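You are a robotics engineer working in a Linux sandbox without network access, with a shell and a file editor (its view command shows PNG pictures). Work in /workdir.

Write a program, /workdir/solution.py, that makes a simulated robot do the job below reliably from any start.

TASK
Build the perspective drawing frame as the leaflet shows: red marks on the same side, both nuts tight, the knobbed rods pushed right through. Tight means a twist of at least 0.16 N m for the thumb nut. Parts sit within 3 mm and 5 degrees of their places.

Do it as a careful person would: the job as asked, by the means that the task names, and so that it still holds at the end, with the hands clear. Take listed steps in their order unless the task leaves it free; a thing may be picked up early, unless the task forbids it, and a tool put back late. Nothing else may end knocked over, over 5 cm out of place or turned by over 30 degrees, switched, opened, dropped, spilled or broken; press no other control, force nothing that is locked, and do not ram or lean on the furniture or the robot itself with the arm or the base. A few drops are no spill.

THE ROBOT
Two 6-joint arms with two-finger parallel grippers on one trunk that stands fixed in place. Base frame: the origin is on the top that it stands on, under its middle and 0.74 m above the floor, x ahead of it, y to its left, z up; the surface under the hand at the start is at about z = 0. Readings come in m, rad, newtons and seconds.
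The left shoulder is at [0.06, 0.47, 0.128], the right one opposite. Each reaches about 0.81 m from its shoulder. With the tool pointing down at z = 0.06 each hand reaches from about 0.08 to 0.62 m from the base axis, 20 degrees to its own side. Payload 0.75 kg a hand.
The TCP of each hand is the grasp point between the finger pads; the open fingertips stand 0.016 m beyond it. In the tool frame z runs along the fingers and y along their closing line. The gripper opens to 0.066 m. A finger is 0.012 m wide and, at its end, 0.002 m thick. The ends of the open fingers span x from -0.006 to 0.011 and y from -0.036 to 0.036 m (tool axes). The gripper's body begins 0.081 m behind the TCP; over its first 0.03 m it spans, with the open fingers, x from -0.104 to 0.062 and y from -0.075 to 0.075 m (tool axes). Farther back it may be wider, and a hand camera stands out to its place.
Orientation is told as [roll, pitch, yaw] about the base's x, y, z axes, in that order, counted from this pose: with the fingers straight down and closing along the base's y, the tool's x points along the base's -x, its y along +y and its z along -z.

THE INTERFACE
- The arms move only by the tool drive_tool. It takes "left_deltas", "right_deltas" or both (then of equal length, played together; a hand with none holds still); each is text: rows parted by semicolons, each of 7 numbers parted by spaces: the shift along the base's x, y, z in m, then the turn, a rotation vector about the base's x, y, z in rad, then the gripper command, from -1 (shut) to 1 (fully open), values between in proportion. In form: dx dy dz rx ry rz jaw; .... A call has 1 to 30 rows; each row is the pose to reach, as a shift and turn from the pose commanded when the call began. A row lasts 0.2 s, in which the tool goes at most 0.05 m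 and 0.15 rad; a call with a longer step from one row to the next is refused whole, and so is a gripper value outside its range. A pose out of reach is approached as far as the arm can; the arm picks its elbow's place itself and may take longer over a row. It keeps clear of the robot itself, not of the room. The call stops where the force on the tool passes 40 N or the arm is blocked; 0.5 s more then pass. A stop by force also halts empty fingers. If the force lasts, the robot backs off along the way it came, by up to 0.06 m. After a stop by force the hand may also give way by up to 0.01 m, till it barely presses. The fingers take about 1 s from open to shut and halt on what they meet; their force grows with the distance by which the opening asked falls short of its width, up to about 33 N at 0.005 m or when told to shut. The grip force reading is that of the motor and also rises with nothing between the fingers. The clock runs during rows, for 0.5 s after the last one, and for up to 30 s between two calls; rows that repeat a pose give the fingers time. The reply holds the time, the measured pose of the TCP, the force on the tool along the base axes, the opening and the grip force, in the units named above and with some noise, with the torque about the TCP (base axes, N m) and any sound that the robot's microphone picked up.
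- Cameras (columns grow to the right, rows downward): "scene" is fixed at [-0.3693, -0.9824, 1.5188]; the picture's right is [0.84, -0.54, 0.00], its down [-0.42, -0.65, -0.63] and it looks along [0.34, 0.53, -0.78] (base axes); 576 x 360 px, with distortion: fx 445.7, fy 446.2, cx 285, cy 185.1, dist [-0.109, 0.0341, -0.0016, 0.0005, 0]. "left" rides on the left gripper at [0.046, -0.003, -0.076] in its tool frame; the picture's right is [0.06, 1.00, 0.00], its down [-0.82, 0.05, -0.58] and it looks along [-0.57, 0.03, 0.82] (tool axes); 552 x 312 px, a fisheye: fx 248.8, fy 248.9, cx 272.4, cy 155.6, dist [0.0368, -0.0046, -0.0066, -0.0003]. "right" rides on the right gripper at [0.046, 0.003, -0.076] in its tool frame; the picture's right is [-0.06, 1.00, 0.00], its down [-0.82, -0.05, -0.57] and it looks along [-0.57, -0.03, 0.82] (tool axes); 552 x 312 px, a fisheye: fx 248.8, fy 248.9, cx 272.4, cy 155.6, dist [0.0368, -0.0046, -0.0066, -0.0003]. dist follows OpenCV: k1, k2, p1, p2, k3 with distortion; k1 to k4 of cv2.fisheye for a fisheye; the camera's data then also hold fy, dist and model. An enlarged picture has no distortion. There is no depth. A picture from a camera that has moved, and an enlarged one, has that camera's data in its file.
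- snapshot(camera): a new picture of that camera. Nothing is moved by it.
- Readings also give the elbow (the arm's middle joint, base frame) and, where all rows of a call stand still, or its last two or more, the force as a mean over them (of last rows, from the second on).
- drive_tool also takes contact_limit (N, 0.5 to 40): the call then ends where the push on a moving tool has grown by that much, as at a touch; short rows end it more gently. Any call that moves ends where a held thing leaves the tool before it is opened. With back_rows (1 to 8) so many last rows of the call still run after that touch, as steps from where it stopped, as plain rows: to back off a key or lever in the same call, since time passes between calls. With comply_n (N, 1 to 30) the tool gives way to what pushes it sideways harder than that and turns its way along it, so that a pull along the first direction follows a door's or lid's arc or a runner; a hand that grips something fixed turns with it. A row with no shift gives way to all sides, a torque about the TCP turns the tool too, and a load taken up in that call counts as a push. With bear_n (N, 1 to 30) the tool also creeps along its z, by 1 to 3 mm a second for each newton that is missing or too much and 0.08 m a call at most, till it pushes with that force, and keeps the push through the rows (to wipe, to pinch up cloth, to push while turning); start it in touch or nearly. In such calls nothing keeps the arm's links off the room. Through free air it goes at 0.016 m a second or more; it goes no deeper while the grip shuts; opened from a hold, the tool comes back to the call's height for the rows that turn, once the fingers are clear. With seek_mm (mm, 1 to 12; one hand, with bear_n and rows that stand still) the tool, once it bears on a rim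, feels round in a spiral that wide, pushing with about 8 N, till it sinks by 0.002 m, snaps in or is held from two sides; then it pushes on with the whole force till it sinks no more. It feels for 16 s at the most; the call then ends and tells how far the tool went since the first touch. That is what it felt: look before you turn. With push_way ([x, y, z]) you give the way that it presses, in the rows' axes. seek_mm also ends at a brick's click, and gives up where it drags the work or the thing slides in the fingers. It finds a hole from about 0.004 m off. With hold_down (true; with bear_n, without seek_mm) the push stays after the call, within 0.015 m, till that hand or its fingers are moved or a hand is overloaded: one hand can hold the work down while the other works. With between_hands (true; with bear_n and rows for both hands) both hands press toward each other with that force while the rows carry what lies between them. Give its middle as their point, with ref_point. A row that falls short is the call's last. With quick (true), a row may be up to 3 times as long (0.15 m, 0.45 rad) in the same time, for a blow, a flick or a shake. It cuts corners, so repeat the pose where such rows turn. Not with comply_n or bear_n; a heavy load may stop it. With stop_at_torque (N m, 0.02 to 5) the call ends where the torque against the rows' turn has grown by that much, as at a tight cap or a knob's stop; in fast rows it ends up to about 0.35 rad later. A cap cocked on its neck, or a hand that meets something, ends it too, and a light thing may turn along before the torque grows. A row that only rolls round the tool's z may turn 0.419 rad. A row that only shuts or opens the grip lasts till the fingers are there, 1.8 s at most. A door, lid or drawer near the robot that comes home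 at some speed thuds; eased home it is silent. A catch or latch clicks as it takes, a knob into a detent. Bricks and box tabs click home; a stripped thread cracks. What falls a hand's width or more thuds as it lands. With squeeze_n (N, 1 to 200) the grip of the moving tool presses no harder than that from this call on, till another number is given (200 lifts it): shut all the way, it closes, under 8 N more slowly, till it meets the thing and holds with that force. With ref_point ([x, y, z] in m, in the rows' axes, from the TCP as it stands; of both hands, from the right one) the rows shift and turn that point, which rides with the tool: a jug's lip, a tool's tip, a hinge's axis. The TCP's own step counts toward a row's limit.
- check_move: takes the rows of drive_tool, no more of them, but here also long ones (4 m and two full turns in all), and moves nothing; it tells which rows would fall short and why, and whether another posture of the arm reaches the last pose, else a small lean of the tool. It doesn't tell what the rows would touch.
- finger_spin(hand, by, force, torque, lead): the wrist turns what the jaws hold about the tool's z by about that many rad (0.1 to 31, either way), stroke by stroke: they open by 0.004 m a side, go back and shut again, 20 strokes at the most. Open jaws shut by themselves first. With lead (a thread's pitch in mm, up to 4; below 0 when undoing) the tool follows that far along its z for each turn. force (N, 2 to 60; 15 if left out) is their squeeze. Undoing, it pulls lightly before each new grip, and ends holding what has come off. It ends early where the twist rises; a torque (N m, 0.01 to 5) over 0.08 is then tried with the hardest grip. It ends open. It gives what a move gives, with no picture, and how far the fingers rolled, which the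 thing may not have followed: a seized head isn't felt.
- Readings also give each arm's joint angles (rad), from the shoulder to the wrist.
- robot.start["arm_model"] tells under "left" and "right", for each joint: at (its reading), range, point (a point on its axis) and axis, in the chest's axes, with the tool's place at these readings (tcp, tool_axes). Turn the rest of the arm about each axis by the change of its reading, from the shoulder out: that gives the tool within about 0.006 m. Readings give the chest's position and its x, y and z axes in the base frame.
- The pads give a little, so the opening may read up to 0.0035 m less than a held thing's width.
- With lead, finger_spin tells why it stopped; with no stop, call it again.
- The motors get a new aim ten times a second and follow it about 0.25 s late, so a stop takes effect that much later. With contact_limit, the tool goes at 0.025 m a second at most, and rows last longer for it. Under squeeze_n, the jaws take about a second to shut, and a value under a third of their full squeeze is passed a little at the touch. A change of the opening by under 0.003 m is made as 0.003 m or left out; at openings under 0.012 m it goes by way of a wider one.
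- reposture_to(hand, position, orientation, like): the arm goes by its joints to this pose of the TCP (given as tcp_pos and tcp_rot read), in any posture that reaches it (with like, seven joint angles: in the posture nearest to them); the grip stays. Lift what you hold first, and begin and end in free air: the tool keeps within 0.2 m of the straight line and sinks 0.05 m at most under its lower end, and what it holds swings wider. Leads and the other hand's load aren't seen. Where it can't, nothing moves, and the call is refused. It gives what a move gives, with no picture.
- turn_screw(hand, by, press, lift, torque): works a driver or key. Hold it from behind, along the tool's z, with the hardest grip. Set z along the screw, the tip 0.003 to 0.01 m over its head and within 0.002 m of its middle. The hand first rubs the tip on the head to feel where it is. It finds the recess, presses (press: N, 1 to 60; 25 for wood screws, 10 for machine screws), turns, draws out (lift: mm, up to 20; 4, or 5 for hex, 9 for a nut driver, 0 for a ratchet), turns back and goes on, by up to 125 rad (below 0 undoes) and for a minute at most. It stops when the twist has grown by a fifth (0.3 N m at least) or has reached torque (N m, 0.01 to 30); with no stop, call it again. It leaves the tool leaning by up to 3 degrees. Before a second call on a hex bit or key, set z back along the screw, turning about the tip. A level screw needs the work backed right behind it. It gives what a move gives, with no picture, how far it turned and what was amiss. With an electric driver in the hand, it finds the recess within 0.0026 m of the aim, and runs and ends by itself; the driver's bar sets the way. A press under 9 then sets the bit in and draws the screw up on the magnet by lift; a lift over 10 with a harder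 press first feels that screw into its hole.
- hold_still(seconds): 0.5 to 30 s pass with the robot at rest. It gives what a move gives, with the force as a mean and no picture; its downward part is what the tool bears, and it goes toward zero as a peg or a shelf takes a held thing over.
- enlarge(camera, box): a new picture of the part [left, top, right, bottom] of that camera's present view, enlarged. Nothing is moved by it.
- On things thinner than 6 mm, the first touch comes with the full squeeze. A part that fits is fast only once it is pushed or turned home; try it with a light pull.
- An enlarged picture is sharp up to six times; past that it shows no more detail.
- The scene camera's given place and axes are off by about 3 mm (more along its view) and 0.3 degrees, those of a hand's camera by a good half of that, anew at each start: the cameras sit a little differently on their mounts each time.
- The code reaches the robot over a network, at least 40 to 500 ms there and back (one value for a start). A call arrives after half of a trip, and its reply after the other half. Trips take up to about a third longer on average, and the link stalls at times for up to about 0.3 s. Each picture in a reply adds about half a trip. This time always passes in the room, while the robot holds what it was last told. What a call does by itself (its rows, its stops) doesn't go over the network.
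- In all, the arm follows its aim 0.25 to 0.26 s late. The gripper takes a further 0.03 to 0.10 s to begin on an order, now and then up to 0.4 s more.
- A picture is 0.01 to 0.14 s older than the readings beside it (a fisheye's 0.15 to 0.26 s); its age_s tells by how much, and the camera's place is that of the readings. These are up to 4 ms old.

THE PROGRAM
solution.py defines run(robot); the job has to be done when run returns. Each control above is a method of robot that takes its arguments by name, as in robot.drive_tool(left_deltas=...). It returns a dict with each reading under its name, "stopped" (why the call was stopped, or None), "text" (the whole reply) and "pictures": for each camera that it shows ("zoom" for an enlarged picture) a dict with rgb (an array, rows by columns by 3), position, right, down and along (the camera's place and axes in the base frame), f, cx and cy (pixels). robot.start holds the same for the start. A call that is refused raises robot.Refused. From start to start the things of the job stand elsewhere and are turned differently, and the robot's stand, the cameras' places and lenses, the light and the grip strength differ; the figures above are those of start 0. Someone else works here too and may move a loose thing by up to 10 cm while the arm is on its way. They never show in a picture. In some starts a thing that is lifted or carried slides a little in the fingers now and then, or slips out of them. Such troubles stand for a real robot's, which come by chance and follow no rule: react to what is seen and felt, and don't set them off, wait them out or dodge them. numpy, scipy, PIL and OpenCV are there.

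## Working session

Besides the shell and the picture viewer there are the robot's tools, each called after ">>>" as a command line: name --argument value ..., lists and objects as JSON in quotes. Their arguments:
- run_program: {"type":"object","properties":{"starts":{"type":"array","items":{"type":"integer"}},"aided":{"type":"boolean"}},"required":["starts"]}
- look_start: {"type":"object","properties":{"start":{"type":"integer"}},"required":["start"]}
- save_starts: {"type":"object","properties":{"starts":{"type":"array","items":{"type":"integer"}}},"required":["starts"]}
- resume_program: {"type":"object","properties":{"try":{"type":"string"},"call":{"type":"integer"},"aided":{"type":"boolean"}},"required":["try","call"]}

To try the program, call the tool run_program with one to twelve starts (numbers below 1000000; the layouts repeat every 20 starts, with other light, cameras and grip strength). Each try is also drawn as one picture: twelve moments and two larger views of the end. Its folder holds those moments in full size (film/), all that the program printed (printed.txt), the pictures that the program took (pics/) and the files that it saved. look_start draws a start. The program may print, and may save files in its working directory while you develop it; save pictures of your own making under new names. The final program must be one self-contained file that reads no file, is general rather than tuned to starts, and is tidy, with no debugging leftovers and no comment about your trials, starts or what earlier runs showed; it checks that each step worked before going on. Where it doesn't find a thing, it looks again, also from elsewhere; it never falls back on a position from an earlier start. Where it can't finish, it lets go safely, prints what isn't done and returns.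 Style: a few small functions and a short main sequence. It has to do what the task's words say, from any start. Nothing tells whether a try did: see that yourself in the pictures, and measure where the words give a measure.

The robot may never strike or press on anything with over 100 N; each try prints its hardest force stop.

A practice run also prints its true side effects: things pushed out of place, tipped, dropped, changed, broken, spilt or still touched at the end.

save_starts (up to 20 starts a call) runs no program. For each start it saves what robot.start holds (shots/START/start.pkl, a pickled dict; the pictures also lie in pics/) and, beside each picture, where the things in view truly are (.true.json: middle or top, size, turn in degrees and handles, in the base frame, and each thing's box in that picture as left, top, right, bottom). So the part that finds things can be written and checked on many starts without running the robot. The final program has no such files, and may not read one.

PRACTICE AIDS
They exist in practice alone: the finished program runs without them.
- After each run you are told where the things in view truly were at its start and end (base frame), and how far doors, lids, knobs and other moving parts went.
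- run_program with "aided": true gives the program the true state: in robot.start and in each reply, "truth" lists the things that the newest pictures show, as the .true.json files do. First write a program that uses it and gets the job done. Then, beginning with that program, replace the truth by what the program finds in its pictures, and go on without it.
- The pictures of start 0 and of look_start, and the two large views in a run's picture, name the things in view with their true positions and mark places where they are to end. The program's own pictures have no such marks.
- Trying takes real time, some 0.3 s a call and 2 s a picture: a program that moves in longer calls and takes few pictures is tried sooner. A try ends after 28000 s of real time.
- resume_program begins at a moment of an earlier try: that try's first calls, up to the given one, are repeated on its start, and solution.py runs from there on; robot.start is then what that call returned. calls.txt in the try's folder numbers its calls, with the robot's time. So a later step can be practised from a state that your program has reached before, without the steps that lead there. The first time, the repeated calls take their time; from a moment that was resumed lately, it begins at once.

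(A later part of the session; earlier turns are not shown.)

```bash
cd /workdir && ls && ls src dev && wc -l src/*.py && cat dev/mk.sh && cat src/a_geom.py src/b_kin.py src/c_shape.py
```

```text
__pycache__
dev
old
pics
runs
shots
solution.py
src
start0
v
dev:
b1.py
base.py
cover.py
d1.py
draw.py
explore.py
fr.py
fr2.py
fr3.py
fr4.py
j1.py
k1.py
k2.py
k3.py
lay.py
lib0.py
log.py
m1.py
m2.py
m3.py
m4.py
mk.sh
mock.py
mont.py
ov.sh
p1.py
rec.py
sheet.py
t1.py
tr.sh
trace.py
tru.py
tw.py
util.py
views.py
x1.py
x2.py
x3.py
x4.py
x5.py
x6.py

src:
a_geom.py
b_kin.py
c_shape.py
d_parts.py
e_vision.py
f_arm.py
g_room.py
h_world.py
i_carry.py
j_board.py
k_build.py
m_main.py
   91 src/a_geom.py
   72 src/b_kin.py
  156 src/c_shape.py
  141 src/d_parts.py
  342 src/e_vision.py
  168 src/f_arm.py
   70 src/g_room.py
  157 src/h_world.py
  104 src/i_carry.py
  136 src/j_board.py
  230 src/k_build.py
   15 src/m_main.py
 1682 total
#!/bin/bash
cd /workdir; cat src/[a-y]_*.py dev/log.py "$@" > solution.py; python3 -m py_compile solution.py
import collections
import functools
import itertools
import math

import cv2
import numpy as np
from scipy.linalg import block_diag
from scipy.spatial import ConvexHull
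from scipy.spatial.transform import Rotation

MM = 0.001
DEG = math.pi / 180
X, Y, Z = np.eye(3)


# ---------------------------------------------------------------- geometry

def unit(v):
    v = np.asarray(v, float)
    return v / (np.linalg.norm(v, axis=-1, keepdims=True) + 1e-12)


def norm(v):
    return float(np.linalg.norm(v))


def rot(v):
    return cv2.Rodrigues(np.asarray(v, float))[0]


def rotvec(R):
    return Rotation.from_matrix(R).as_rotvec()


def pose(R=None, p=(0, 0, 0)):
    T = np.eye(4)
    if R is not None:
        T[:3, :3] = R
    T[:3, 3] = p
    return T


def shift(p):
    return pose(None, p)


def turn(v):
    return pose(rot(v))


def twist(d):
    return pose(rot(d[3:]), d[:3])


def inv(T):
    return pose(T[:3, :3].T, -T[:3, :3].T @ T[:3, 3])


def apply(T, P):
    return np.asarray(P, float) @ T[:3, :3].T + T[:3, 3]


def wrap(a):
    return (a + math.pi) % (2 * math.pi) - math.pi


def yaw_of(T):
    return math.atan2(T[1, 0], T[0, 0])


def flat(x, y, yaw, z=0.0):
    return pose(rot(Z * yaw), (x, y, z))


def angle(a, b):
    return math.atan2(norm(np.cross(a, b)), float(np.dot(a, b)))


def swing(a, b):
    """The shortest turn that takes direction a to direction b."""
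    return rot(unit(np.cross(a, b)) * angle(a, b))


def gap(A, B):
    """Shift and rotation vector, in base axes, that take pose A to pose B."""
    return np.r_[B[:3, 3] - A[:3, 3], rotvec(B[:3, :3] @ A[:3, :3].T)]


def moved(A, d):
    return pose(rot(d[3:]) @ A[:3, :3], A[:3, 3] + d[:3])


# ---------------------------------------------------------------- the arms' geometry

DOWN = np.diag([-1.0, 1.0, -1.0])
SIDE = {"left": -1, "right": 1}
UPPER_ARM, ELBOW_BEND, FOREARM, HAND_LENGTH = 0.30594, 0.19740, 0.300, 0.1997
JOINT_LOW = np.array([-1.2, -1.4, 0.4, -2.6, 0.1, -3.054])
JOINT_HIGH = np.array([2.2, 1.222, 2.9, 2.6, 2.199, 3.054])
LENS = np.array([0.046, 0.0, -0.076])


def shoulder(side):
    return np.array([0.06, -0.47 * SIDE[side], 0.128])


def arm_frames(side, q):
    """Tool pose, and a point and the axis of each joint, for six joint angles."""
    s = SIDE[side]
    R1 = rot(Z * s * q[0])
    elbow = shoulder(side) + R1 @ rot(Y * (q[1] + ELBOW_BEND)) @ Z * UPPER_ARM
    R3 = R1 @ rot(Y * (q[1] + q[2]))
    wrist = elbow + R3[:, 2] * FOREARM
    R4 = R3 @ rot(Z * s * q[3])
    R6 = R4 @ rot(Y * q[4]) @ rot(Z * s * q[5])
    points = np.array([shoulder(side), shoulder(side), elbow, wrist, wrist, wrist])
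    axes = np.array([Z * s, R1[:, 1], R1[:, 1], R3[:, 2] * s, R4[:, 1], R6[:, 2] * s])
    return pose(R6, wrist + R6[:, 2] * HAND_LENGTH), points, axes


def jacobian(side, q):
    T, points, axes = arm_frames(side, q)
    return np.vstack([np.cross(axes, T[:3, 3] - points).T, axes.T])


def joint_angles(side, T):
    """Joint angles (..., 6) for tool poses (..., 4, 4), with the wrist bent downward; NaN out of reach."""
    s = SIDE[side]
    w = T[..., :3, 3] - T[..., :3, 2] * HAND_LENGTH - shoulder(side)
    heading, far = np.arctan2(w[..., 1], w[..., 0]), np.linalg.norm(w, axis=-1)
    with np.errstate(invalid="ignore"):
        lift = np.arccos((UPPER_ARM ** 2 + far ** 2 - FOREARM ** 2) / (2 * UPPER_ARM * far))
        fold = np.arccos((far ** 2 - UPPER_ARM ** 2 - FOREARM ** 2) / (2 * UPPER_ARM * FOREARM))
    upper = np.arccos(w[..., 2] / far) - lift
    ch, sh, cf, sf = np.cos(heading), np.sin(heading), np.cos(upper + fold), np.sin(upper + fold)
    back = np.stack([ch * cf, sh * cf, -sf, -sh, ch, 0 * ch, ch * sf, sh * sf, cf], -1)
    M = back.reshape(*ch.shape, 3, 3) @ T[..., :3, :3]
    roll, spin = np.arctan2(M[..., 1, 2], M[..., 0, 2]), np.arctan2(M[..., 2, 1], -M[..., 2, 0])
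    pitch = np.arccos(np.clip(M[..., 2, 2], -1, 1))
    return np.stack([s * heading, upper - ELBOW_BEND, fold + ELBOW_BEND, s * roll, pitch, s * spin], -1)


def leeway(q):
    """How far each joint is from its limits, and the wrist from standing right over the shoulder."""
    out = UPPER_ARM * np.sin(q[..., 1:2] + ELBOW_BEND) + FOREARM * np.sin(q[..., 1:2] + q[..., 2:3])
    return np.nan_to_num(np.concatenate([np.minimum(q - JOINT_LOW, JOINT_HIGH - q), 5 * (out - 0.06)], -1), nan=-1)


def within_limits(q, margin):
    return leeway(q).min(-1) > margin


def read_pose(reply, side):
    return pose(Rotation.from_euler("xyz", reply[side + "_tcp_rot"]).as_matrix() @ DOWN, reply[side + "_tcp_pos"])


def read_joints(reply, side):
    """The six joint readings, refined by the reading of the tool's pose."""
    q = np.delete(np.array(reply[side + "_joint angles"], float), 2)
    trust = np.array([4, 4, 4, 0.4, 0.4, 0.4])
    J = jacobian(side, q) * trust[:, None]
    return q + np.linalg.solve(J.T @ J + np.eye(6), J.T @ (trust * gap(arm_frames(side, q)[0], read_pose(reply, side))))


# ---------------------------------------------------------------- shapes

class Shape:
    """Edges and solids of a rigid part, built from measures in millimetres."""

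    def __init__(self):
        self.lines, self.tubes, self.solids, self.corners, self.skin = [], [], [], [], np.zeros((0, 3))

    def solid(self, points):
        points = np.array(points, float) * MM
        hull = ConvexHull(points)
        self.corners.append(points)
        self.solids.append(np.unique(hull.equations.round(7), axis=0))
        ribs = points[np.unique(np.sort(hull.simplices[:, [0, 1, 1, 2, 2, 0]].reshape(-1, 2)), axis=0)]
        skin = np.vstack([points] + [np.linspace(a, b, int(norm(b - a) / 0.006) + 2) for a, b in ribs])
        self.skin = np.vstack([self.skin, skin[np.unique(np.round(skin / 0.004), axis=0, return_index=True)[1]]])
        return self

    def add(self, other, T):
        """Take in another shape that stands at this pose."""
        R = T[:3, :3]
        self.lines += [np.r_[apply(T, l[:6].reshape(2, 3)).ravel(), (l[6:].reshape(3, 3) @ R.T).ravel()] for l in other.lines]
        self.tubes += [np.r_[apply(T, t[:6].reshape(2, 3)).ravel(), t[6:]] for t in other.tubes]
        self.corners += [apply(T, points) for points in other.corners]
        self.solids += [planes @ inv(T) for planes in other.solids]
        self.skin = np.vstack([self.skin, apply(T, other.skin)])
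        return self

    def line(self, a, b, face, other=None, dark=(0, 0, 0)):
        """An edge between two faces; dark points to the side of a hole."""
        other = face if other is None else other
        self.lines.append(np.r_[np.multiply(a, MM), np.multiply(b, MM), face, other, dark])
        return self

    def block(self, lo, hi):
        return self.solid(list(itertools.product(*zip(lo, hi))))

    def box(self, lo, hi, skip=lambda mid: False):
        self.block(lo, hi)
        for k, (s, t) in itertools.product(range(3), itertools.product((0, 1), repeat=2)):
            i, j = (k + 1) % 3, (k + 2) % 3
            a, b = np.array(lo, float), np.array(hi, float)
            a[i] = b[i] = (lo, hi)[s][i]
            a[j] = b[j] = (lo, hi)[t][j]
            if not skip((a + b) / 2):
                self.line(a, b, np.eye(3)[i] * (2 * s - 1), np.eye(3)[j] * (2 * t - 1))
        return self

    def outline(self, points, face, hole=False, walls=False):
        points = np.array(points, float)
        mid = points.mean(0)
        for a, b in zip(points, np.roll(points, -1, 0)):
            inward = unit(np.cross(face, b - a))
            inward *= np.sign(inward @ (mid - a))
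            self.line(a, b, face, -inward if walls else None, inward * hole)
        return self

    def slot(self, x, y, z, wide, deep):
        corners = [(x + i * wide / 2, y + j * deep / 2, z) for i, j in ((-1, -1), (1, -1), (1, 1), (-1, 1))]
        return self.outline(corners, Z, hole=True)

    def ring(self, mid, face, radius, hole=False, walls=False):
        return self.outline(circle(mid, face, radius, 16, 1.013), face, hole, walls)

    def tube(self, a, b, ra, rb=None):
        rb = ra if rb is None else rb
        axis = unit(np.subtract(b, a))
        self.tubes.append(np.r_[a, b, ra, rb] * MM)
        return self.solid(np.vstack([circle(a, axis, ra, 10), circle(b, axis, rb, 10)]))

    def edges(self, eye):
        """The lines that face a camera at eye, with the outlines of round bodies."""
        found = list(self.lines)
        for tube in self.tubes:
            a, b, ra, rb = tube[:3], tube[3:6], tube[6], tube[7]
            axis = unit(b - a)
            off = eye - a - axis * ((eye - a) @ axis)
            c = (ra + (rb - ra) * ((eye - a) @ axis) / norm(b - a)) / max(norm(off), 1e-6)
            if abs(c) < 0.8:
                for side in (-1, 1):
                    n = unit(off) * c + side * math.sqrt(1 - c * c) * unit(np.cross(axis, off))
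                    look = unit(eye - a)
                    found.append(np.r_[a + n * ra, b + n * rb, look, look, 0, 0, 0])
        found = np.array(found).reshape(-1, 15)
        look = unit(eye - (found[:, :3] + found[:, 3:6]) / 2)
        facing = np.maximum((found[:, 6:9] * look).sum(1), (found[:, 9:12] * look).sum(1))
        return found[facing > 0.12]

    def hides(self, eye, points, margin):
        """Which of the points lie behind this shape, seen from eye."""
        hidden = np.zeros(len(points), bool)
        rays = points - eye
        for planes in self.solids:
            start = planes[:, :3] @ eye + planes[:, 3] - margin
            if start.max() < 0:
                continue
            rate = rays @ planes[:, :3].T
            rate[np.abs(rate) < 1e-12] = 1e-12
            t = -start / rate
            enter = np.where(rate < 0, t, 0).max(1)
            leave = np.where(rate > 0, t, 1).min(1)
            hidden |= np.maximum(enter, 0) < np.minimum(leave, 1)
        return hidden

    def bounds(self):
        return np.array([[f(points, 0) for points in self.corners] for f in (np.min, np.max)])

    def distance(self, points, cap):
        """About how far the nearest of the points is from the solids, up to cap; below zero inside."""
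        lo, hi = self.bounds[0] - cap, self.bounds[1] + cap
        points = points[((points > lo.min(0)) & (points < hi.max(0))).all(1)]
        if len(points):
            for k in np.flatnonzero(((lo < points.max(0)) & (hi > points.min(0))).all(1)):
                cap = min(cap, (self.solids[k][:, :3] @ points.T + self.solids[k][:, 3:]).max(0).min())
        return cap

    def apart(self, other, T, cap):
        """About how far this shape is from another that stands at this pose."""
        return other.distance(apply(inv(T), self.skin), self.distance(apply(T, other.skin), cap))


def circle(mid, axis, radius, count, grow=1.0):
    u = unit(np.cross(axis, X if abs(axis[0]) < 0.9 else Y))
    v = np.cross(axis, u)
    t = np.arange(count)[:, None] * 2 * math.pi / count
    return np.asarray(mid, float) + radius * grow * (np.cos(t) * u + np.sin(t) * v)


class Body:
    """Something with a pose, in the world or riding on a parent."""

    jitter = np.zeros((6, 6))

    def __init__(self, name, shape=None, T=None, parent=None):
        self.name, self.shape, self.parent = name, shape, parent
        self.T = np.eye(4) if T is None else T

    @property
    def world(self):
        return self.T if self.parent is None else self.parent.world @ self.T

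    def chain(self):
        return [self] + (self.parent.chain() if self.parent else [])

    def attach(self, parent):
        self.T = self.world if parent is None else inv(parent.world) @ self.world
        self.parent = parent

    def rates(self):
        return np.eye(6)

    def correct(self, change):
        self.T = self.T @ twist(change)
```

```bash
cd /workdir && cat src/d_parts.py src/e_vision.py
```

```text
# ---------------------------------------------------------------- the parts (millimetres)

def board_shape():
    shape = Shape().box((-120, -100, 8), (120, 100, 25), lambda m: m[1] == 100 and m[2] > 20 or (m[2], m[1]) == (25, 0))
    shape.box((-120, 40, 25), (120, 100, 37), lambda m: m[2] == 25 and m[1] != 40)
    for s in (-1, 1):
        shape.line((120 * s, -100, 25), (120 * s, 40, 25), Z, X * s).slot(91 * s, 65, 37, 14, 18)
    for x in (-40, 0, 40):
        shape.ring((x, 75, 37), Z, 4.2, hole=True)
    return shape.slot(0, -75, 25, 14.4, 10.4)


def stand_shape():
    return Shape().box((-100, -60, 0), (100, 60, 30), lambda m: m[2] == 0).slot(60, 35, 30, 14.4, 10.4)


def rest_shape():
    shape = Shape().box((-85, -45, 0), (85, 45, 5), lambda m: m[2] < 5)
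    for s in (-1, 1):
        shape.box((75 * s - 5, -45, 5), (75 * s + 5, 45, 23.5), lambda m: m[2] == 5)
    return shape


def upright_shape():
    shape = Shape().box((-11, -13, 0), (11, 13, 120)).box((-6.6, -8.6, -24), (6.6, 8.6, 0), lambda m: m[2] == 0)
    for s, z in itertools.product((-1, 1), (40, 80)):
        shape.ring((11 * s, 0, z), X * s, 6)
    return shape.tube((0, 0, 120), (0, 0, 143), 3).ring((0, 0, 144.5), Z, 2.6)


def rod_shape():
    shape = Shape().tube((0, 0, 5), (0, 0, 153), 2.5)
    return shape.tube((0, 0, 0), (0, 0, 5), 0.8, 2.5).tube((0, 0, 153), (0, 0, 158), 2.5, 0.8)


def rail_shape():
    shape = Shape().box((-108, -17, 0), (108, 17, 16))
    for x, y, r in ((-91, -4, 3.3), (91, -4, 3.3), (-40, 6, 2.8), (0, 6, 2.8), (40, 6, 2.8)):
        shape.ring((x, y, 16), Z, r, hole=True)
    return shape.outline([(-30, -17, 16), (30, -17, 16), (30, -9, 16), (-30, -9, 16)], Z)


def nut_shape():
    shape = Shape().tube((0, 0, 6), (0, 0, 17), 11.8).tube((0, 0, 0), (0, 0, 6), 7)
    return shape.ring((0, 0, 17), Z, 11.7).ring((0, 0, 17), Z, 3.2, hole=True)


def knobbed_shape():
    shape = Shape().tube((0, 0, 5), (0, 0, 212), 2.5).tube((0, 0, 0), (0, 0, 5), 0.8, 2.5)
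    return shape.tube((0, 0, 212), (0, 0, 230), 7.5).ring((0, 0, 212), -Z, 7.5, walls=True).ring((0, 0, 230), Z, 7.5, walls=True)


def post_shape():
    shape = Shape().box((-11, -8, 0), (11, 8, 47)).box((-6.9, -4.9, -14), (6.9, 4.9, 0), lambda m: m[2] == 0)
    return shape.slot(0, 0, 47, 12.6, 5.8)


def peep_shape():
    shape = Shape().box((-6, -2.5, 0), (6, 2.5, 24), lambda m: m[2] == 24)
    shape.solid(np.vstack([circle((0, y, 40), Y, 18, 16) for y in (-2.5, 2.5)]))
    for s in (-1, 1):
        shape.ring((0, 2.5 * s, 40), Y * s, 18, walls=True)
    return shape


def leaflet_shape():
    corners = [(x, y, z) for x in (-210, 210) for y, z in ((-96, 0), (46, 265), (96, 0))]
    return Shape().solid(corners).outline([corners[k] for k in (0, 1, 4, 3)], unit((0, -265, 142)), hole=-1)


def robot_shape():
    shape = Shape().tube((0, 0, 0), (0, 0, 80), 53).tube((0, 0, 80), (0, 0, 135), 36).tube((0, 0, 135), (0, 0, 600), 22)
    for side in SIDE:
        foot = shoulder(side) / MM * (1, 1, 0)
        shape.tube(foot, foot + Z * 25, 125).tube(foot, foot + Z * 160, 75)
    return shape


@functools.cache
def hand_shape(opening_mm):
    """The gripper's body, camera and fingers, with the fingertips' outlines as the camera sees them."""
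    shape = Shape().block((-34, -75, -114), (36, 75, -81)).block((-104, -28, -155), (0, 28, -90))
    shape.block((25, -24, -105), (64, 24, -62)).block((-42, -42, -225), (42, 42, -110))
    rings = ((16.1, -1.1, 8.9, -0.1, 1.5), (-25, -16, 16.8, 4, 20.3), (-81, -30, 26, 9, 42))
    for s in (-1, 1):
        tip, mid, root = ([(x, s * (opening_mm / 2 + y), z) for x in (x0, x1) for y in (y0, y1)] for z, x0, x1, y0, y1 in rings)
        shape.solid(tip + mid).solid(mid + root)
        shape.line(tip[2], tip[0], -Z, dark=Y * s).line(tip[0], mid[0], -Z, dark=Y * s).line(tip[3], mid[3], -Z, dark=-X)
    return shape


Hold = collections.namedtuple("Hold", "pose width cost")
Kind = collections.namedtuple("Kind", "shape twins rests holds")


def at(x, y, z):
    return shift(np.array([x, y, z]) * MM)


def spins(count):
    return [turn(Z * k * 2 * math.pi / count) for k in range(count)]


def lying(height, spin=0):
    return at(0, 0, height) @ turn(Y * 90 * DEG) @ turn(Z * spin * DEG)


def holds(places, widths, tilts, pad=np.eye(4)):
    """Ways to grip a part from above at a point of the pads. The widths go evenly round it; a tilt brings the camera nearer to its foot."""
    return [Hold(at(*place) @ spin @ turn(-Y * tilt * DEG) @ pose(DOWN) @ inv(pad), width * MM, cost + tilt_cost)
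            for place, cost in places.items() for spin, width in zip(spins(len(widths)), widths) if width
            for tilt, tilt_cost in tilts.items()]


TILTS = {0: 0, 8: 0.1, 16: 0.5, 24: 1.5, 32: 3, -8: 1, 45: 5, 60: 7, -60: 8}
KINDS = {
    "board": Kind(board_shape(), spins(1), [np.eye(4)], []),
    "leaflet": Kind(leaflet_shape(), spins(1), [np.eye(4)], []),
    "stand": Kind(stand_shape(), spins(1), [np.eye(4)], []),
    "rest": Kind(rest_shape(), spins(1), [np.eye(4)], []),
    "upright": Kind(upright_shape(), spins(2), [lying(11), lying(13, 90)],
                    holds({(0, 0, 97): 0, (0, 0, 70): 0.5}, [26, 22] * 2, TILTS)),
    "rod": Kind(rod_shape(), spins(16), [lying(2.5)], holds({(0, 0, 135): 0, (0, 0, 110): 0.5}, [5] * 16, TILTS)),
    "rail": Kind(rail_shape(), spins(1), [np.eye(4)],
                 holds({(x, 0, 21): abs(x) / 60 for x in range(-66, 67, 22)}, [34, 0] * 2, {0: 0, 12: 1, -12: 1})),
    "nut": Kind(nut_shape(), spins(16), [np.eye(4)], holds({(0, 0, 22): 0}, [24] * 16, {0: 0, 15: 1, 30: 2})),
    "knobbed rod": Kind(knobbed_shape(), spins(4), [lying(5)],
                        holds({(0, 0, 222.5): 0}, [15] * 4, {-38: 0.5, -45: 0, -53: 0.3, -60: 1}, at(3.5, 0, 10))
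                        + holds({(0, 0, 150): 0, (0, 0, 180): 0}, [5] * 4, {-70: 0, -80: 0.5, -90: 1}, at(3, 0, 8))),
    "post": Kind(post_shape(), spins(2), [at(0, 0, 14), lying(11), lying(8, 90)],
                 holds({(0, 0, 33): 0}, [16, 22] * 2, TILTS, at(2, 0, 7))),
    "peep sight": Kind(peep_shape(), spins(2), [lying(2.5, 90)], holds({(0, 0, 50): 0}, [5, 0] * 2, {**TILTS, 0: 1.5, 8: 1})
                       + holds({(0, 0, 46): 4}, [0, 36] * 2, TILTS)),
}
STOCK = {
    "stand": [("upright", at(x, 35, 30)) for x in (-70, -5)] + [("rod", at(x, -35, 6)) for x in (-75, -30, 15)]
    + [("peep sight", at(65, -35, 14))],
    "rest": [("knobbed rod", at(-112, y, 0) @ lying(20.5)) for y in (-25, 25)],
}


# ---------------------------------------------------------------- pictures

TABLE = ((-0.05, -0.62), (0.78, 0.62))


def camera_pose(picture):
    u, _, vt = np.linalg.svd(np.column_stack([picture[k] for k in ("right", "down", "along")]))
    return pose(u @ vt, picture["position"])


class View:
    """An enlarged picture (free of distortion), and the state of the hand whose camera took it."""

    def __init__(self, picture, camera):
        self.camera, self.joints, self.jaws = camera, camera.parent.q, camera.parent.shape
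        self.f, self.mid = picture["f"], np.array([picture["cx"], picture["cy"]])
        self.rgb = np.asarray(picture["rgb"], np.float32)
        self.size = np.array(self.rgb.shape[1::-1])
        self.tone = tones(cv2.GaussianBlur(self.rgb, (0, 0), 0.8))
        self.maps = {}

    def recall(self):
        """Set the model of the hand as it stood when the picture was taken."""
        self.camera.parent.read(self.joints)
        self.camera.parent.shape = self.jaws

    @property
    def eye(self):
        return self.camera.world[:3, 3]

    def project(self, points):
        q = apply(inv(self.camera.world), points)
        return q[..., :2] / np.maximum(q[..., 2:], 1e-4) * self.f + self.mid

    def inside(self, pixels, margin=2):
        return ((pixels > margin) & (pixels < self.size - 1 - margin)).all(-1)

    def edge_maps(self, blur):
        """For eight slants, at half size: how near an edge of that slant is, within blur pixels."""
        if not self.maps:
            tone = cv2.GaussianBlur(self.tone, (0, 0), 0.8)
            gx, gy = (cv2.Sobel(tone, cv2.CV_32F, 1 - k, k, scale=0.25) for k in (0, 1))
            xx, xy, yy = (gx * gx).sum(-1), (gx * gy).sum(-1), (gy * gy).sum(-1)
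            size, slant = np.hypot(xx - yy, 2 * xy) ** 0.5, np.arctan2(2 * xy, xx - yy)
            size = np.maximum(size - cv2.blur(size, (9, 9)) - 0.012, 0)
            self.maps[0] = [(size / (size + 0.03) * np.clip(3 * np.cos(slant - k * math.pi / 4) - 1.8, 0, 1))
                            .astype(np.float32) for k in range(8)]
        if blur not in self.maps:
            disc = cv2.getStructuringElement(cv2.MORPH_ELLIPSE, (blur // 2 * 2 + 1,) * 2)
            self.maps[blur] = np.array([cv2.GaussianBlur(cv2.dilate(m, disc), (0, 0), 0.4 * blur)[::2, ::2]
                                        for m in self.maps[0]])
        return self.maps[blur]


def tones(rgb):
    """Brightness and two colour axes, on a scale where shade matters little."""
    r, g, b = np.moveaxis(np.log(rgb + 14), -1, 0)
    return np.stack([(r + g + b) / 3, 2.0 * (r - g), 1.2 * (g - b)], -1).astype(np.float32)


def sample(image, pixels):
    shape = pixels.shape[:-1]
    maps = pixels.reshape(shape[0], -1, 2).astype(np.float32)
    return cv2.remap(image, maps, None, cv2.INTER_LINEAR, borderMode=cv2.BORDER_REPLICATE).reshape(*shape, -1)


def along_lines(lines, count):
    """Points spread along lines, each with its tangent and dark side; and the line of each."""
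    index = np.repeat(np.arange(len(lines)), count)
    part = (np.arange(len(index)) - np.repeat(np.cumsum(count) - count, count) + 0.5) / count[index]
    a, b = lines[index, :3], lines[index, 3:6]
    return np.column_stack([a + (b - a) * part[:, None], unit(b - a), lines[index, 12:]]), index


def edge_points(view, body, others, spacing=5.0):
    """Points on the body's visible edges: place, tangent and dark side in its own axes, and weight."""
    T = body.world
    eye = apply(inv(T), view.eye)
    lines = body.shape.edges(eye)
    span = np.linalg.norm(view.project(apply(T, lines[:, :3])) - view.project(apply(T, lines[:, 3:6])), axis=1)
    count = np.clip(np.round(span / spacing), 1, 60).astype(int)
    table, index = along_lines(lines, count)
    table = np.column_stack([table, np.minimum(span / count / spacing, 1)[index]])
    table = table[view.inside(view.project(apply(T, table[:, :3])))]
    table = table[~body.shape.hides(eye, table[:, :3], -0.15 * MM)]
    for other in others:
        if other is not body and len(table):
            back = inv(other.world)
            near = table[:, :3] + unit(eye - table[:, :3]) * 2 * MM
            table = table[~other.shape.hides(apply(back, view.eye), apply(back @ T, near), 0.3 * MM)]
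    return table


def image_edges(view, body, table):
    """World points, pixels, picture normals and signs toward the dark side of edge points."""
    T = body.world
    points = apply(T, table[:, :3])
    pixels = view.project(points)
    along = unit(view.project(apply(T, table[:, :3] + 1e-4 * table[:, 3:6])) - pixels)
    normal = along[:, ::-1] * (1, -1)
    dark = np.sign(((view.project(apply(T, table[:, :3] + 1e-4 * table[:, 6:9])) - pixels) * normal).sum(1))
    return points, pixels, normal, dark * table[:, 6:9].any(1)


def edge_strength(view, pixels, normal, dark, reach):
    """How much the picture changes across each edge point, for shifts along its normal."""
    steps = np.arange(-reach - 2, reach + 3)
    line = pixels[:, None] + normal[:, None] * steps[None, :, None]
    along = (normal[:, ::-1] * (-1, 1))[:, None]
    tone = sum(sample(view.tone, line + along * k) for k in (-1.5, 0, 1.5)) / 3
    change = tone[:, 2:] - tone[:, :-2]
    light = np.exp(tone[..., 0])
    light = (light[:, 2:] - light[:, :-2]) / cv2.blur(light, (7, 1))[:, 1:-1]
    strength = np.sqrt(light ** 2 + (change[..., 1:] ** 2).sum(-1))
    return np.where(light * dark[:, None] > 0, 0, strength)


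def nearest_edges(strength, spread):
    """Offset and weight of the likeliest edge on each line of strengths."""
    left, mid, right = strength[:, :-2], strength[:, 1:-1], strength[:, 2:]
    reach = mid.shape[1] // 2
    exact = np.arange(-reach, reach + 1) + np.clip(0.5 * (right - left) / np.maximum(2 * mid - left - right, 1e-6), -0.5, 0.5)
    worth = np.where((mid >= left) & (mid > right) & (mid > 0.04), mid / (mid + 0.1), 0)
    best = np.argmax(worth * np.exp(-0.5 * (exact / spread) ** 2), 1)
    rows = np.arange(len(mid))
    return exact[rows, best], worth[rows, best]


def pixel_rates(view, body, points, free):
    """How the pixels of the body's points move as each free body shifts and turns in its own axes."""
    C = view.camera.world
    q = apply(inv(C), points)
    pull = (C[:3, :2].T[None] - (q[:, :2] / q[:, 2:])[:, :, None] * C[:3, 2]) * (view.f / q[:, 2])[:, None, None]
    blocks = []
    for other in free:
        T = other.world
        sign = (other in body.chain()) - (other in view.camera.chain())
        blocks += [sign * pull @ T[:3, :3], sign * np.cross((points - T[:3, 3])[:, None], pull) @ T[:3, :3]]
    return np.concatenate(blocks, -1)


def slants(normal):
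    return np.round(np.arctan2(normal[..., 1], normal[..., 0]) / math.pi * 8).astype(int) % 8


def best_apart(draws, scores, scale, count):
    """The best of the draws, no two of them within one step of the scale."""
    order, best = draws[np.argsort(-scores)[:20 * count]], []
    while len(order) and len(best) < count:
        best.append(order[0])
        order = order[np.linalg.norm((order - order[0]) / scale, axis=1) > 1]
    return np.array(best)


# ---------------------------------------------------------------- searching a picture for a shape

def top_edges(shape, rest, count=48):
    """Points, tangents and weights, evenly along the edges that a resting shape shows from above."""
    eye = apply(inv(rest), Z * 5)
    lines = shape.edges(eye)
    length = np.linalg.norm(lines[:, 3:6] - lines[:, :3], axis=1) * np.where(lines[:, 12:].any(1), 2, 1)
    table, _ = along_lines(lines, np.round(length / length.sum() * 600).astype(int))
    table = table[~shape.hides(eye, table[:, :3], -0.15 * MM)]
    table = table[np.linspace(0, len(table) - 1, count).astype(int)]
    return apply(rest, table[:, :3]), table[:, 3:6] @ rest[:3, :3].T


def open_maps(view, blur, others):
    """Edge maps that are neutral where known things cover the picture, and beyond its rim."""
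    maps = view.edge_maps(blur).copy()
    cover = np.ones(maps.shape[1:], np.uint8)
    cover[1:-1, 1:-1] = 0
    for other in others:
        for corners in other.shape.corners:
            points = apply(other.world, corners)
            if apply(inv(view.camera.world), points)[:, 2].min() > 0.004:
                cv2.fillConvexPoly(cover, cv2.convexHull(np.round(view.project(points) / 2).astype(np.int32)), 1)
    maps[:, cover > 0] = 0.12
    return maps, cover


def edge_scores(view, maps, points, tangents, spots):
    """The mean of the edge maps along the edge points, for each spot (x, y, yaw)."""
    back, scores = inv(view.camera.world), []
    for part in np.array_split(spots, len(spots) // 2000 + 1):
        c, s, none = np.cos(part[:, 2]), np.sin(part[:, 2]), np.zeros(len(part))
        R = (back[:3, :3] @ np.array([[c, -s, none], [s, c, none], [none, none, none + 1]]).transpose(2, 0, 1)).astype(np.float32)
        q = R @ points.T.astype(np.float32) + apply(back, part * (1, 1, 0))[:, :, None].astype(np.float32)
        t, xy = R @ tangents.T.astype(np.float32), q[:, :2] / np.maximum(q[:, 2:], 0.01)
        along = t[:, :2] - xy * t[:, 2:]
        u, v = (np.clip((xy[:, k] * view.f + view.mid[k]) / 2, 0, maps.shape[2 - k] - 1).astype(np.int32) for k in (0, 1))
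        slant = np.round(np.arctan2(-along[:, 0], along[:, 1]) * (8 / math.pi)).astype(np.int32) & 7
        scores.append(maps[slant, v, u].mean(1))
    return np.concatenate(scores)


def sightings(view, shape, rest, others, yaws, count=3):
    """The likeliest poses, with scores, at which the shape rests in the picture."""
    points, tangents = top_edges(shape, rest)
    radius = np.linalg.norm(points[:, :2], axis=1).max()
    pixel = (view.eye[2] - points[:, 2].mean()) / view.f
    blurs = (20, 14, 8) if radius > 60 * pixel else (8, 5, 3)
    scale, rng = np.array([1, 1, 1 / radius]) * pixel, np.random.default_rng(0)
    step = 0.8 * blurs[0] * scale
    grid = np.mgrid[TABLE[0][0]:TABLE[1][0]:step[0], TABLE[0][1]:TABLE[1][1]:step[1]].reshape(2, -1).T
    grid = grid[view.inside(view.project(np.c_[grid, np.full(len(grid), points[:, 2].mean())]), -0.3 * radius / pixel)]
    spots = np.array([np.c_[grid, np.full(len(grid), yaw)] for yaw in np.arange(*yaws, step[2])]).reshape(-1, 3)
    if not len(spots):
        return []
    for blur in blurs + blurs[-1:]:
        maps, _ = open_maps(view, blur, others)
        best = best_apart(spots, edge_scores(view, maps, points, tangents, spots), 1.2 * blur * scale, 60)
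        spots = np.repeat(best, 30, 0)
        spots += rng.normal(size=spots.shape) * 0.35 * blur * scale * (np.arange(len(spots)) % 30 > 0)[:, None]
    best = best_apart(best, edge_scores(view, maps, points, tangents, best), np.array([0.4 * radius, 0.4 * radius, 0.8]), count)
    return [(score, flat(*spot) @ rest) for score, spot in zip(edge_scores(view, maps, points, tangents, best), best)]


# ---------------------------------------------------------------- fitting a shape to a picture

def spread(shift_mm, turn_deg):
    """A pose covariance from the spreads along and about a body's own axes."""
    return np.diag(np.maximum(np.r_[np.broadcast_to(shift_mm, 3) * MM, np.broadcast_to(turn_deg, 3) * DEG], 1e-5) ** 2)


class Fit:
    """Moves the free bodies, within their joint covariance, till the body's edges meet the picture's."""

    def __init__(self, view, body, free, cov, others):
        self.view, self.body, self.free, self.others = view, body, free, others
        self.first = [b.T for b in free]
        self.cov, self.prior = cov, np.linalg.inv(cov)
        self.seen, self.share = 0.0, 0.0

    def place(self, poses):
        for body, T in zip(self.free, poses):
            body.T = T

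    def nudge(self, change):
        self.place([b.T @ twist(d) for b, d in zip(self.free, change.reshape(-1, 6))])

    def gone(self):
        return np.concatenate([gap(np.eye(4), inv(T) @ b.T) for T, b in zip(self.first, self.free)])

    def refine(self, reaches):
        for step, reach in enumerate(reaches):
            if step % 2 == 0:
                table = edge_points(self.view, self.body, self.others)
            if not len(table):
                self.seen, self.share = 0.0, 0.0
                break
            points, pixels, normal, dark = image_edges(self.view, self.body, table)
            offset, worth = nearest_edges(edge_strength(self.view, pixels, normal, dark, reach), 0.6 * reach)
            weight = table[:, 9] * np.where(dark != 0, 2.0, 1.0)
            self.seen = weight.sum()
            self.share = weight[(worth > 0) & (np.abs(offset) < 1.3)].sum() / max(self.seen, 12)
            J = (pixel_rates(self.view, self.body, points, self.free) * normal[:, :, None]).sum(1)
            gone, change = self.gone(), np.zeros(len(self.prior))
            for scale in (0.6 * reach, 0.35 * reach, 0.25 * reach):
                w = worth * weight / (1 + ((offset - J @ change) / max(scale, 0.6)) ** 2) ** 2 / max(0.5 * reach, 1.5) ** 2
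                self.cov = np.linalg.inv(J.T @ (J * w[:, None]) + self.prior)
                change = self.cov @ (J.T @ (w * offset) - self.prior @ gone)
            self.nudge(change)
        return self

    def guesses(self, count):
        """Changes of the free poses, drawn from their covariance, under which many edges meet edges."""
        table = edge_points(self.view, self.body, self.others, 9.0)
        if len(table) < 4:
            return []
        points, pixels, normal, dark = image_edges(self.view, self.body, table)
        slant, weight = slants(normal), table[:, 9] * np.where(dark != 0, 3.0, 1.0)
        root = np.linalg.cholesky(np.linalg.inv(self.prior))
        effect = pixel_rates(self.view, self.body, points, self.free).reshape(-1, len(root)) @ root
        _, gain, ways = np.linalg.svd(effect / math.sqrt(len(table)), full_matrices=False)
        if gain[0] < 2.0:
            return []
        gain, ways, rng = gain[:6] + 1e-9, ways[:6], np.random.default_rng(0)
        draws = rng.normal(size=(3000, 6)) * 1.3 * np.clip(gain / 4, 0, 1)
        for blur in [b for b in (14, 8, 5) if b < gain[0]] + [3, 2]:
            maps = self.view.edge_maps(blur)
            at = pixels + (draws @ ways @ effect.T).reshape(len(draws), -1, 2)
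            at = np.clip(at / 2, 0, np.array(maps.shape[:0:-1]) - 1).astype(int)
            scores = maps[slant, at[..., 1], at[..., 0]] @ weight / weight.sum() - 0.004 * (draws ** 2).sum(1)
            best = best_apart(draws, scores, max(0.8 * blur, 3) / gain, 30)
            draws = np.repeat(best, 50, 0)
            jitter = rng.normal(size=draws.shape) * np.minimum(0.45 * blur / gain, 0.6) * np.clip(gain / 2, 0, 1)
            draws = draws + jitter * (np.arange(len(draws)) % 50 > 0)[:, None]
        return list(best[:count] @ ways @ root.T)

    def search(self, count=3):
        """Refine from the present poses and from a few good guesses, and keep the best."""
        results = []
        for change in [np.zeros(len(self.prior))] + self.guesses(count):
            self.place(self.first)
            self.nudge(change)
            gone = self.refine((7, 5, 3, 2)).gone()
            results.append((self.share - 0.002 * gone @ self.prior @ gone, [b.T for b in self.free]))
        self.place(max(results, key=lambda r: r[0])[1])
        return self.refine((3, 2, 2))


class Belief:
    """The joint covariance of all that pictures can correct: the bodies' poses and the arms' errors."""

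    def __init__(self):
        self.cov, self.slots = np.zeros((0, 0)), {}

    def reset(self, body, cov):
        if body not in self.slots:
            self.slots[body] = slice(len(self.cov), len(self.cov) + len(cov))
            self.cov = block_diag(self.cov, cov)
        slot = self.slots[body]
        self.cov[slot], self.cov[:, slot] = 0, 0
        self.cov[slot, slot] = cov

    def loosen(self, body, cov):
        self.cov[self.slots[body], self.slots[body]] += cov

    def rates(self, free):
        rates = np.zeros((6 * len(free), len(self.cov)))
        for k, body in enumerate(free):
            rates[6 * k:6 * k + 6, self.slots[body]] = body.rates()
        return rates

    def fit(self, view, body, others, least):
        """Fit the body to the picture, and take the result in if at least this share of its edges is found."""
        free = [b for b in dict.fromkeys(view.camera.chain() + body.chain()) if b in self.slots]
        rates = self.rates(free)
        prior = rates @ self.cov @ rates.T + block_diag(*[b.jitter for b in free])
        fit = Fit(view, body, free, prior, others).search()
        gone, fit.result = fit.gone(), inv(view.camera.world) @ body.world
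        fit.place(fit.first)
        if fit.share >= least:
            gain = self.cov @ rates.T @ fit.prior
            self.cov = self.cov - gain @ (prior - fit.cov) @ gain.T
            self.cov = (self.cov + self.cov.T) / 2
            for thing, slot in self.slots.items():
                thing.correct(gain[slot] @ gone)
        return fit
```

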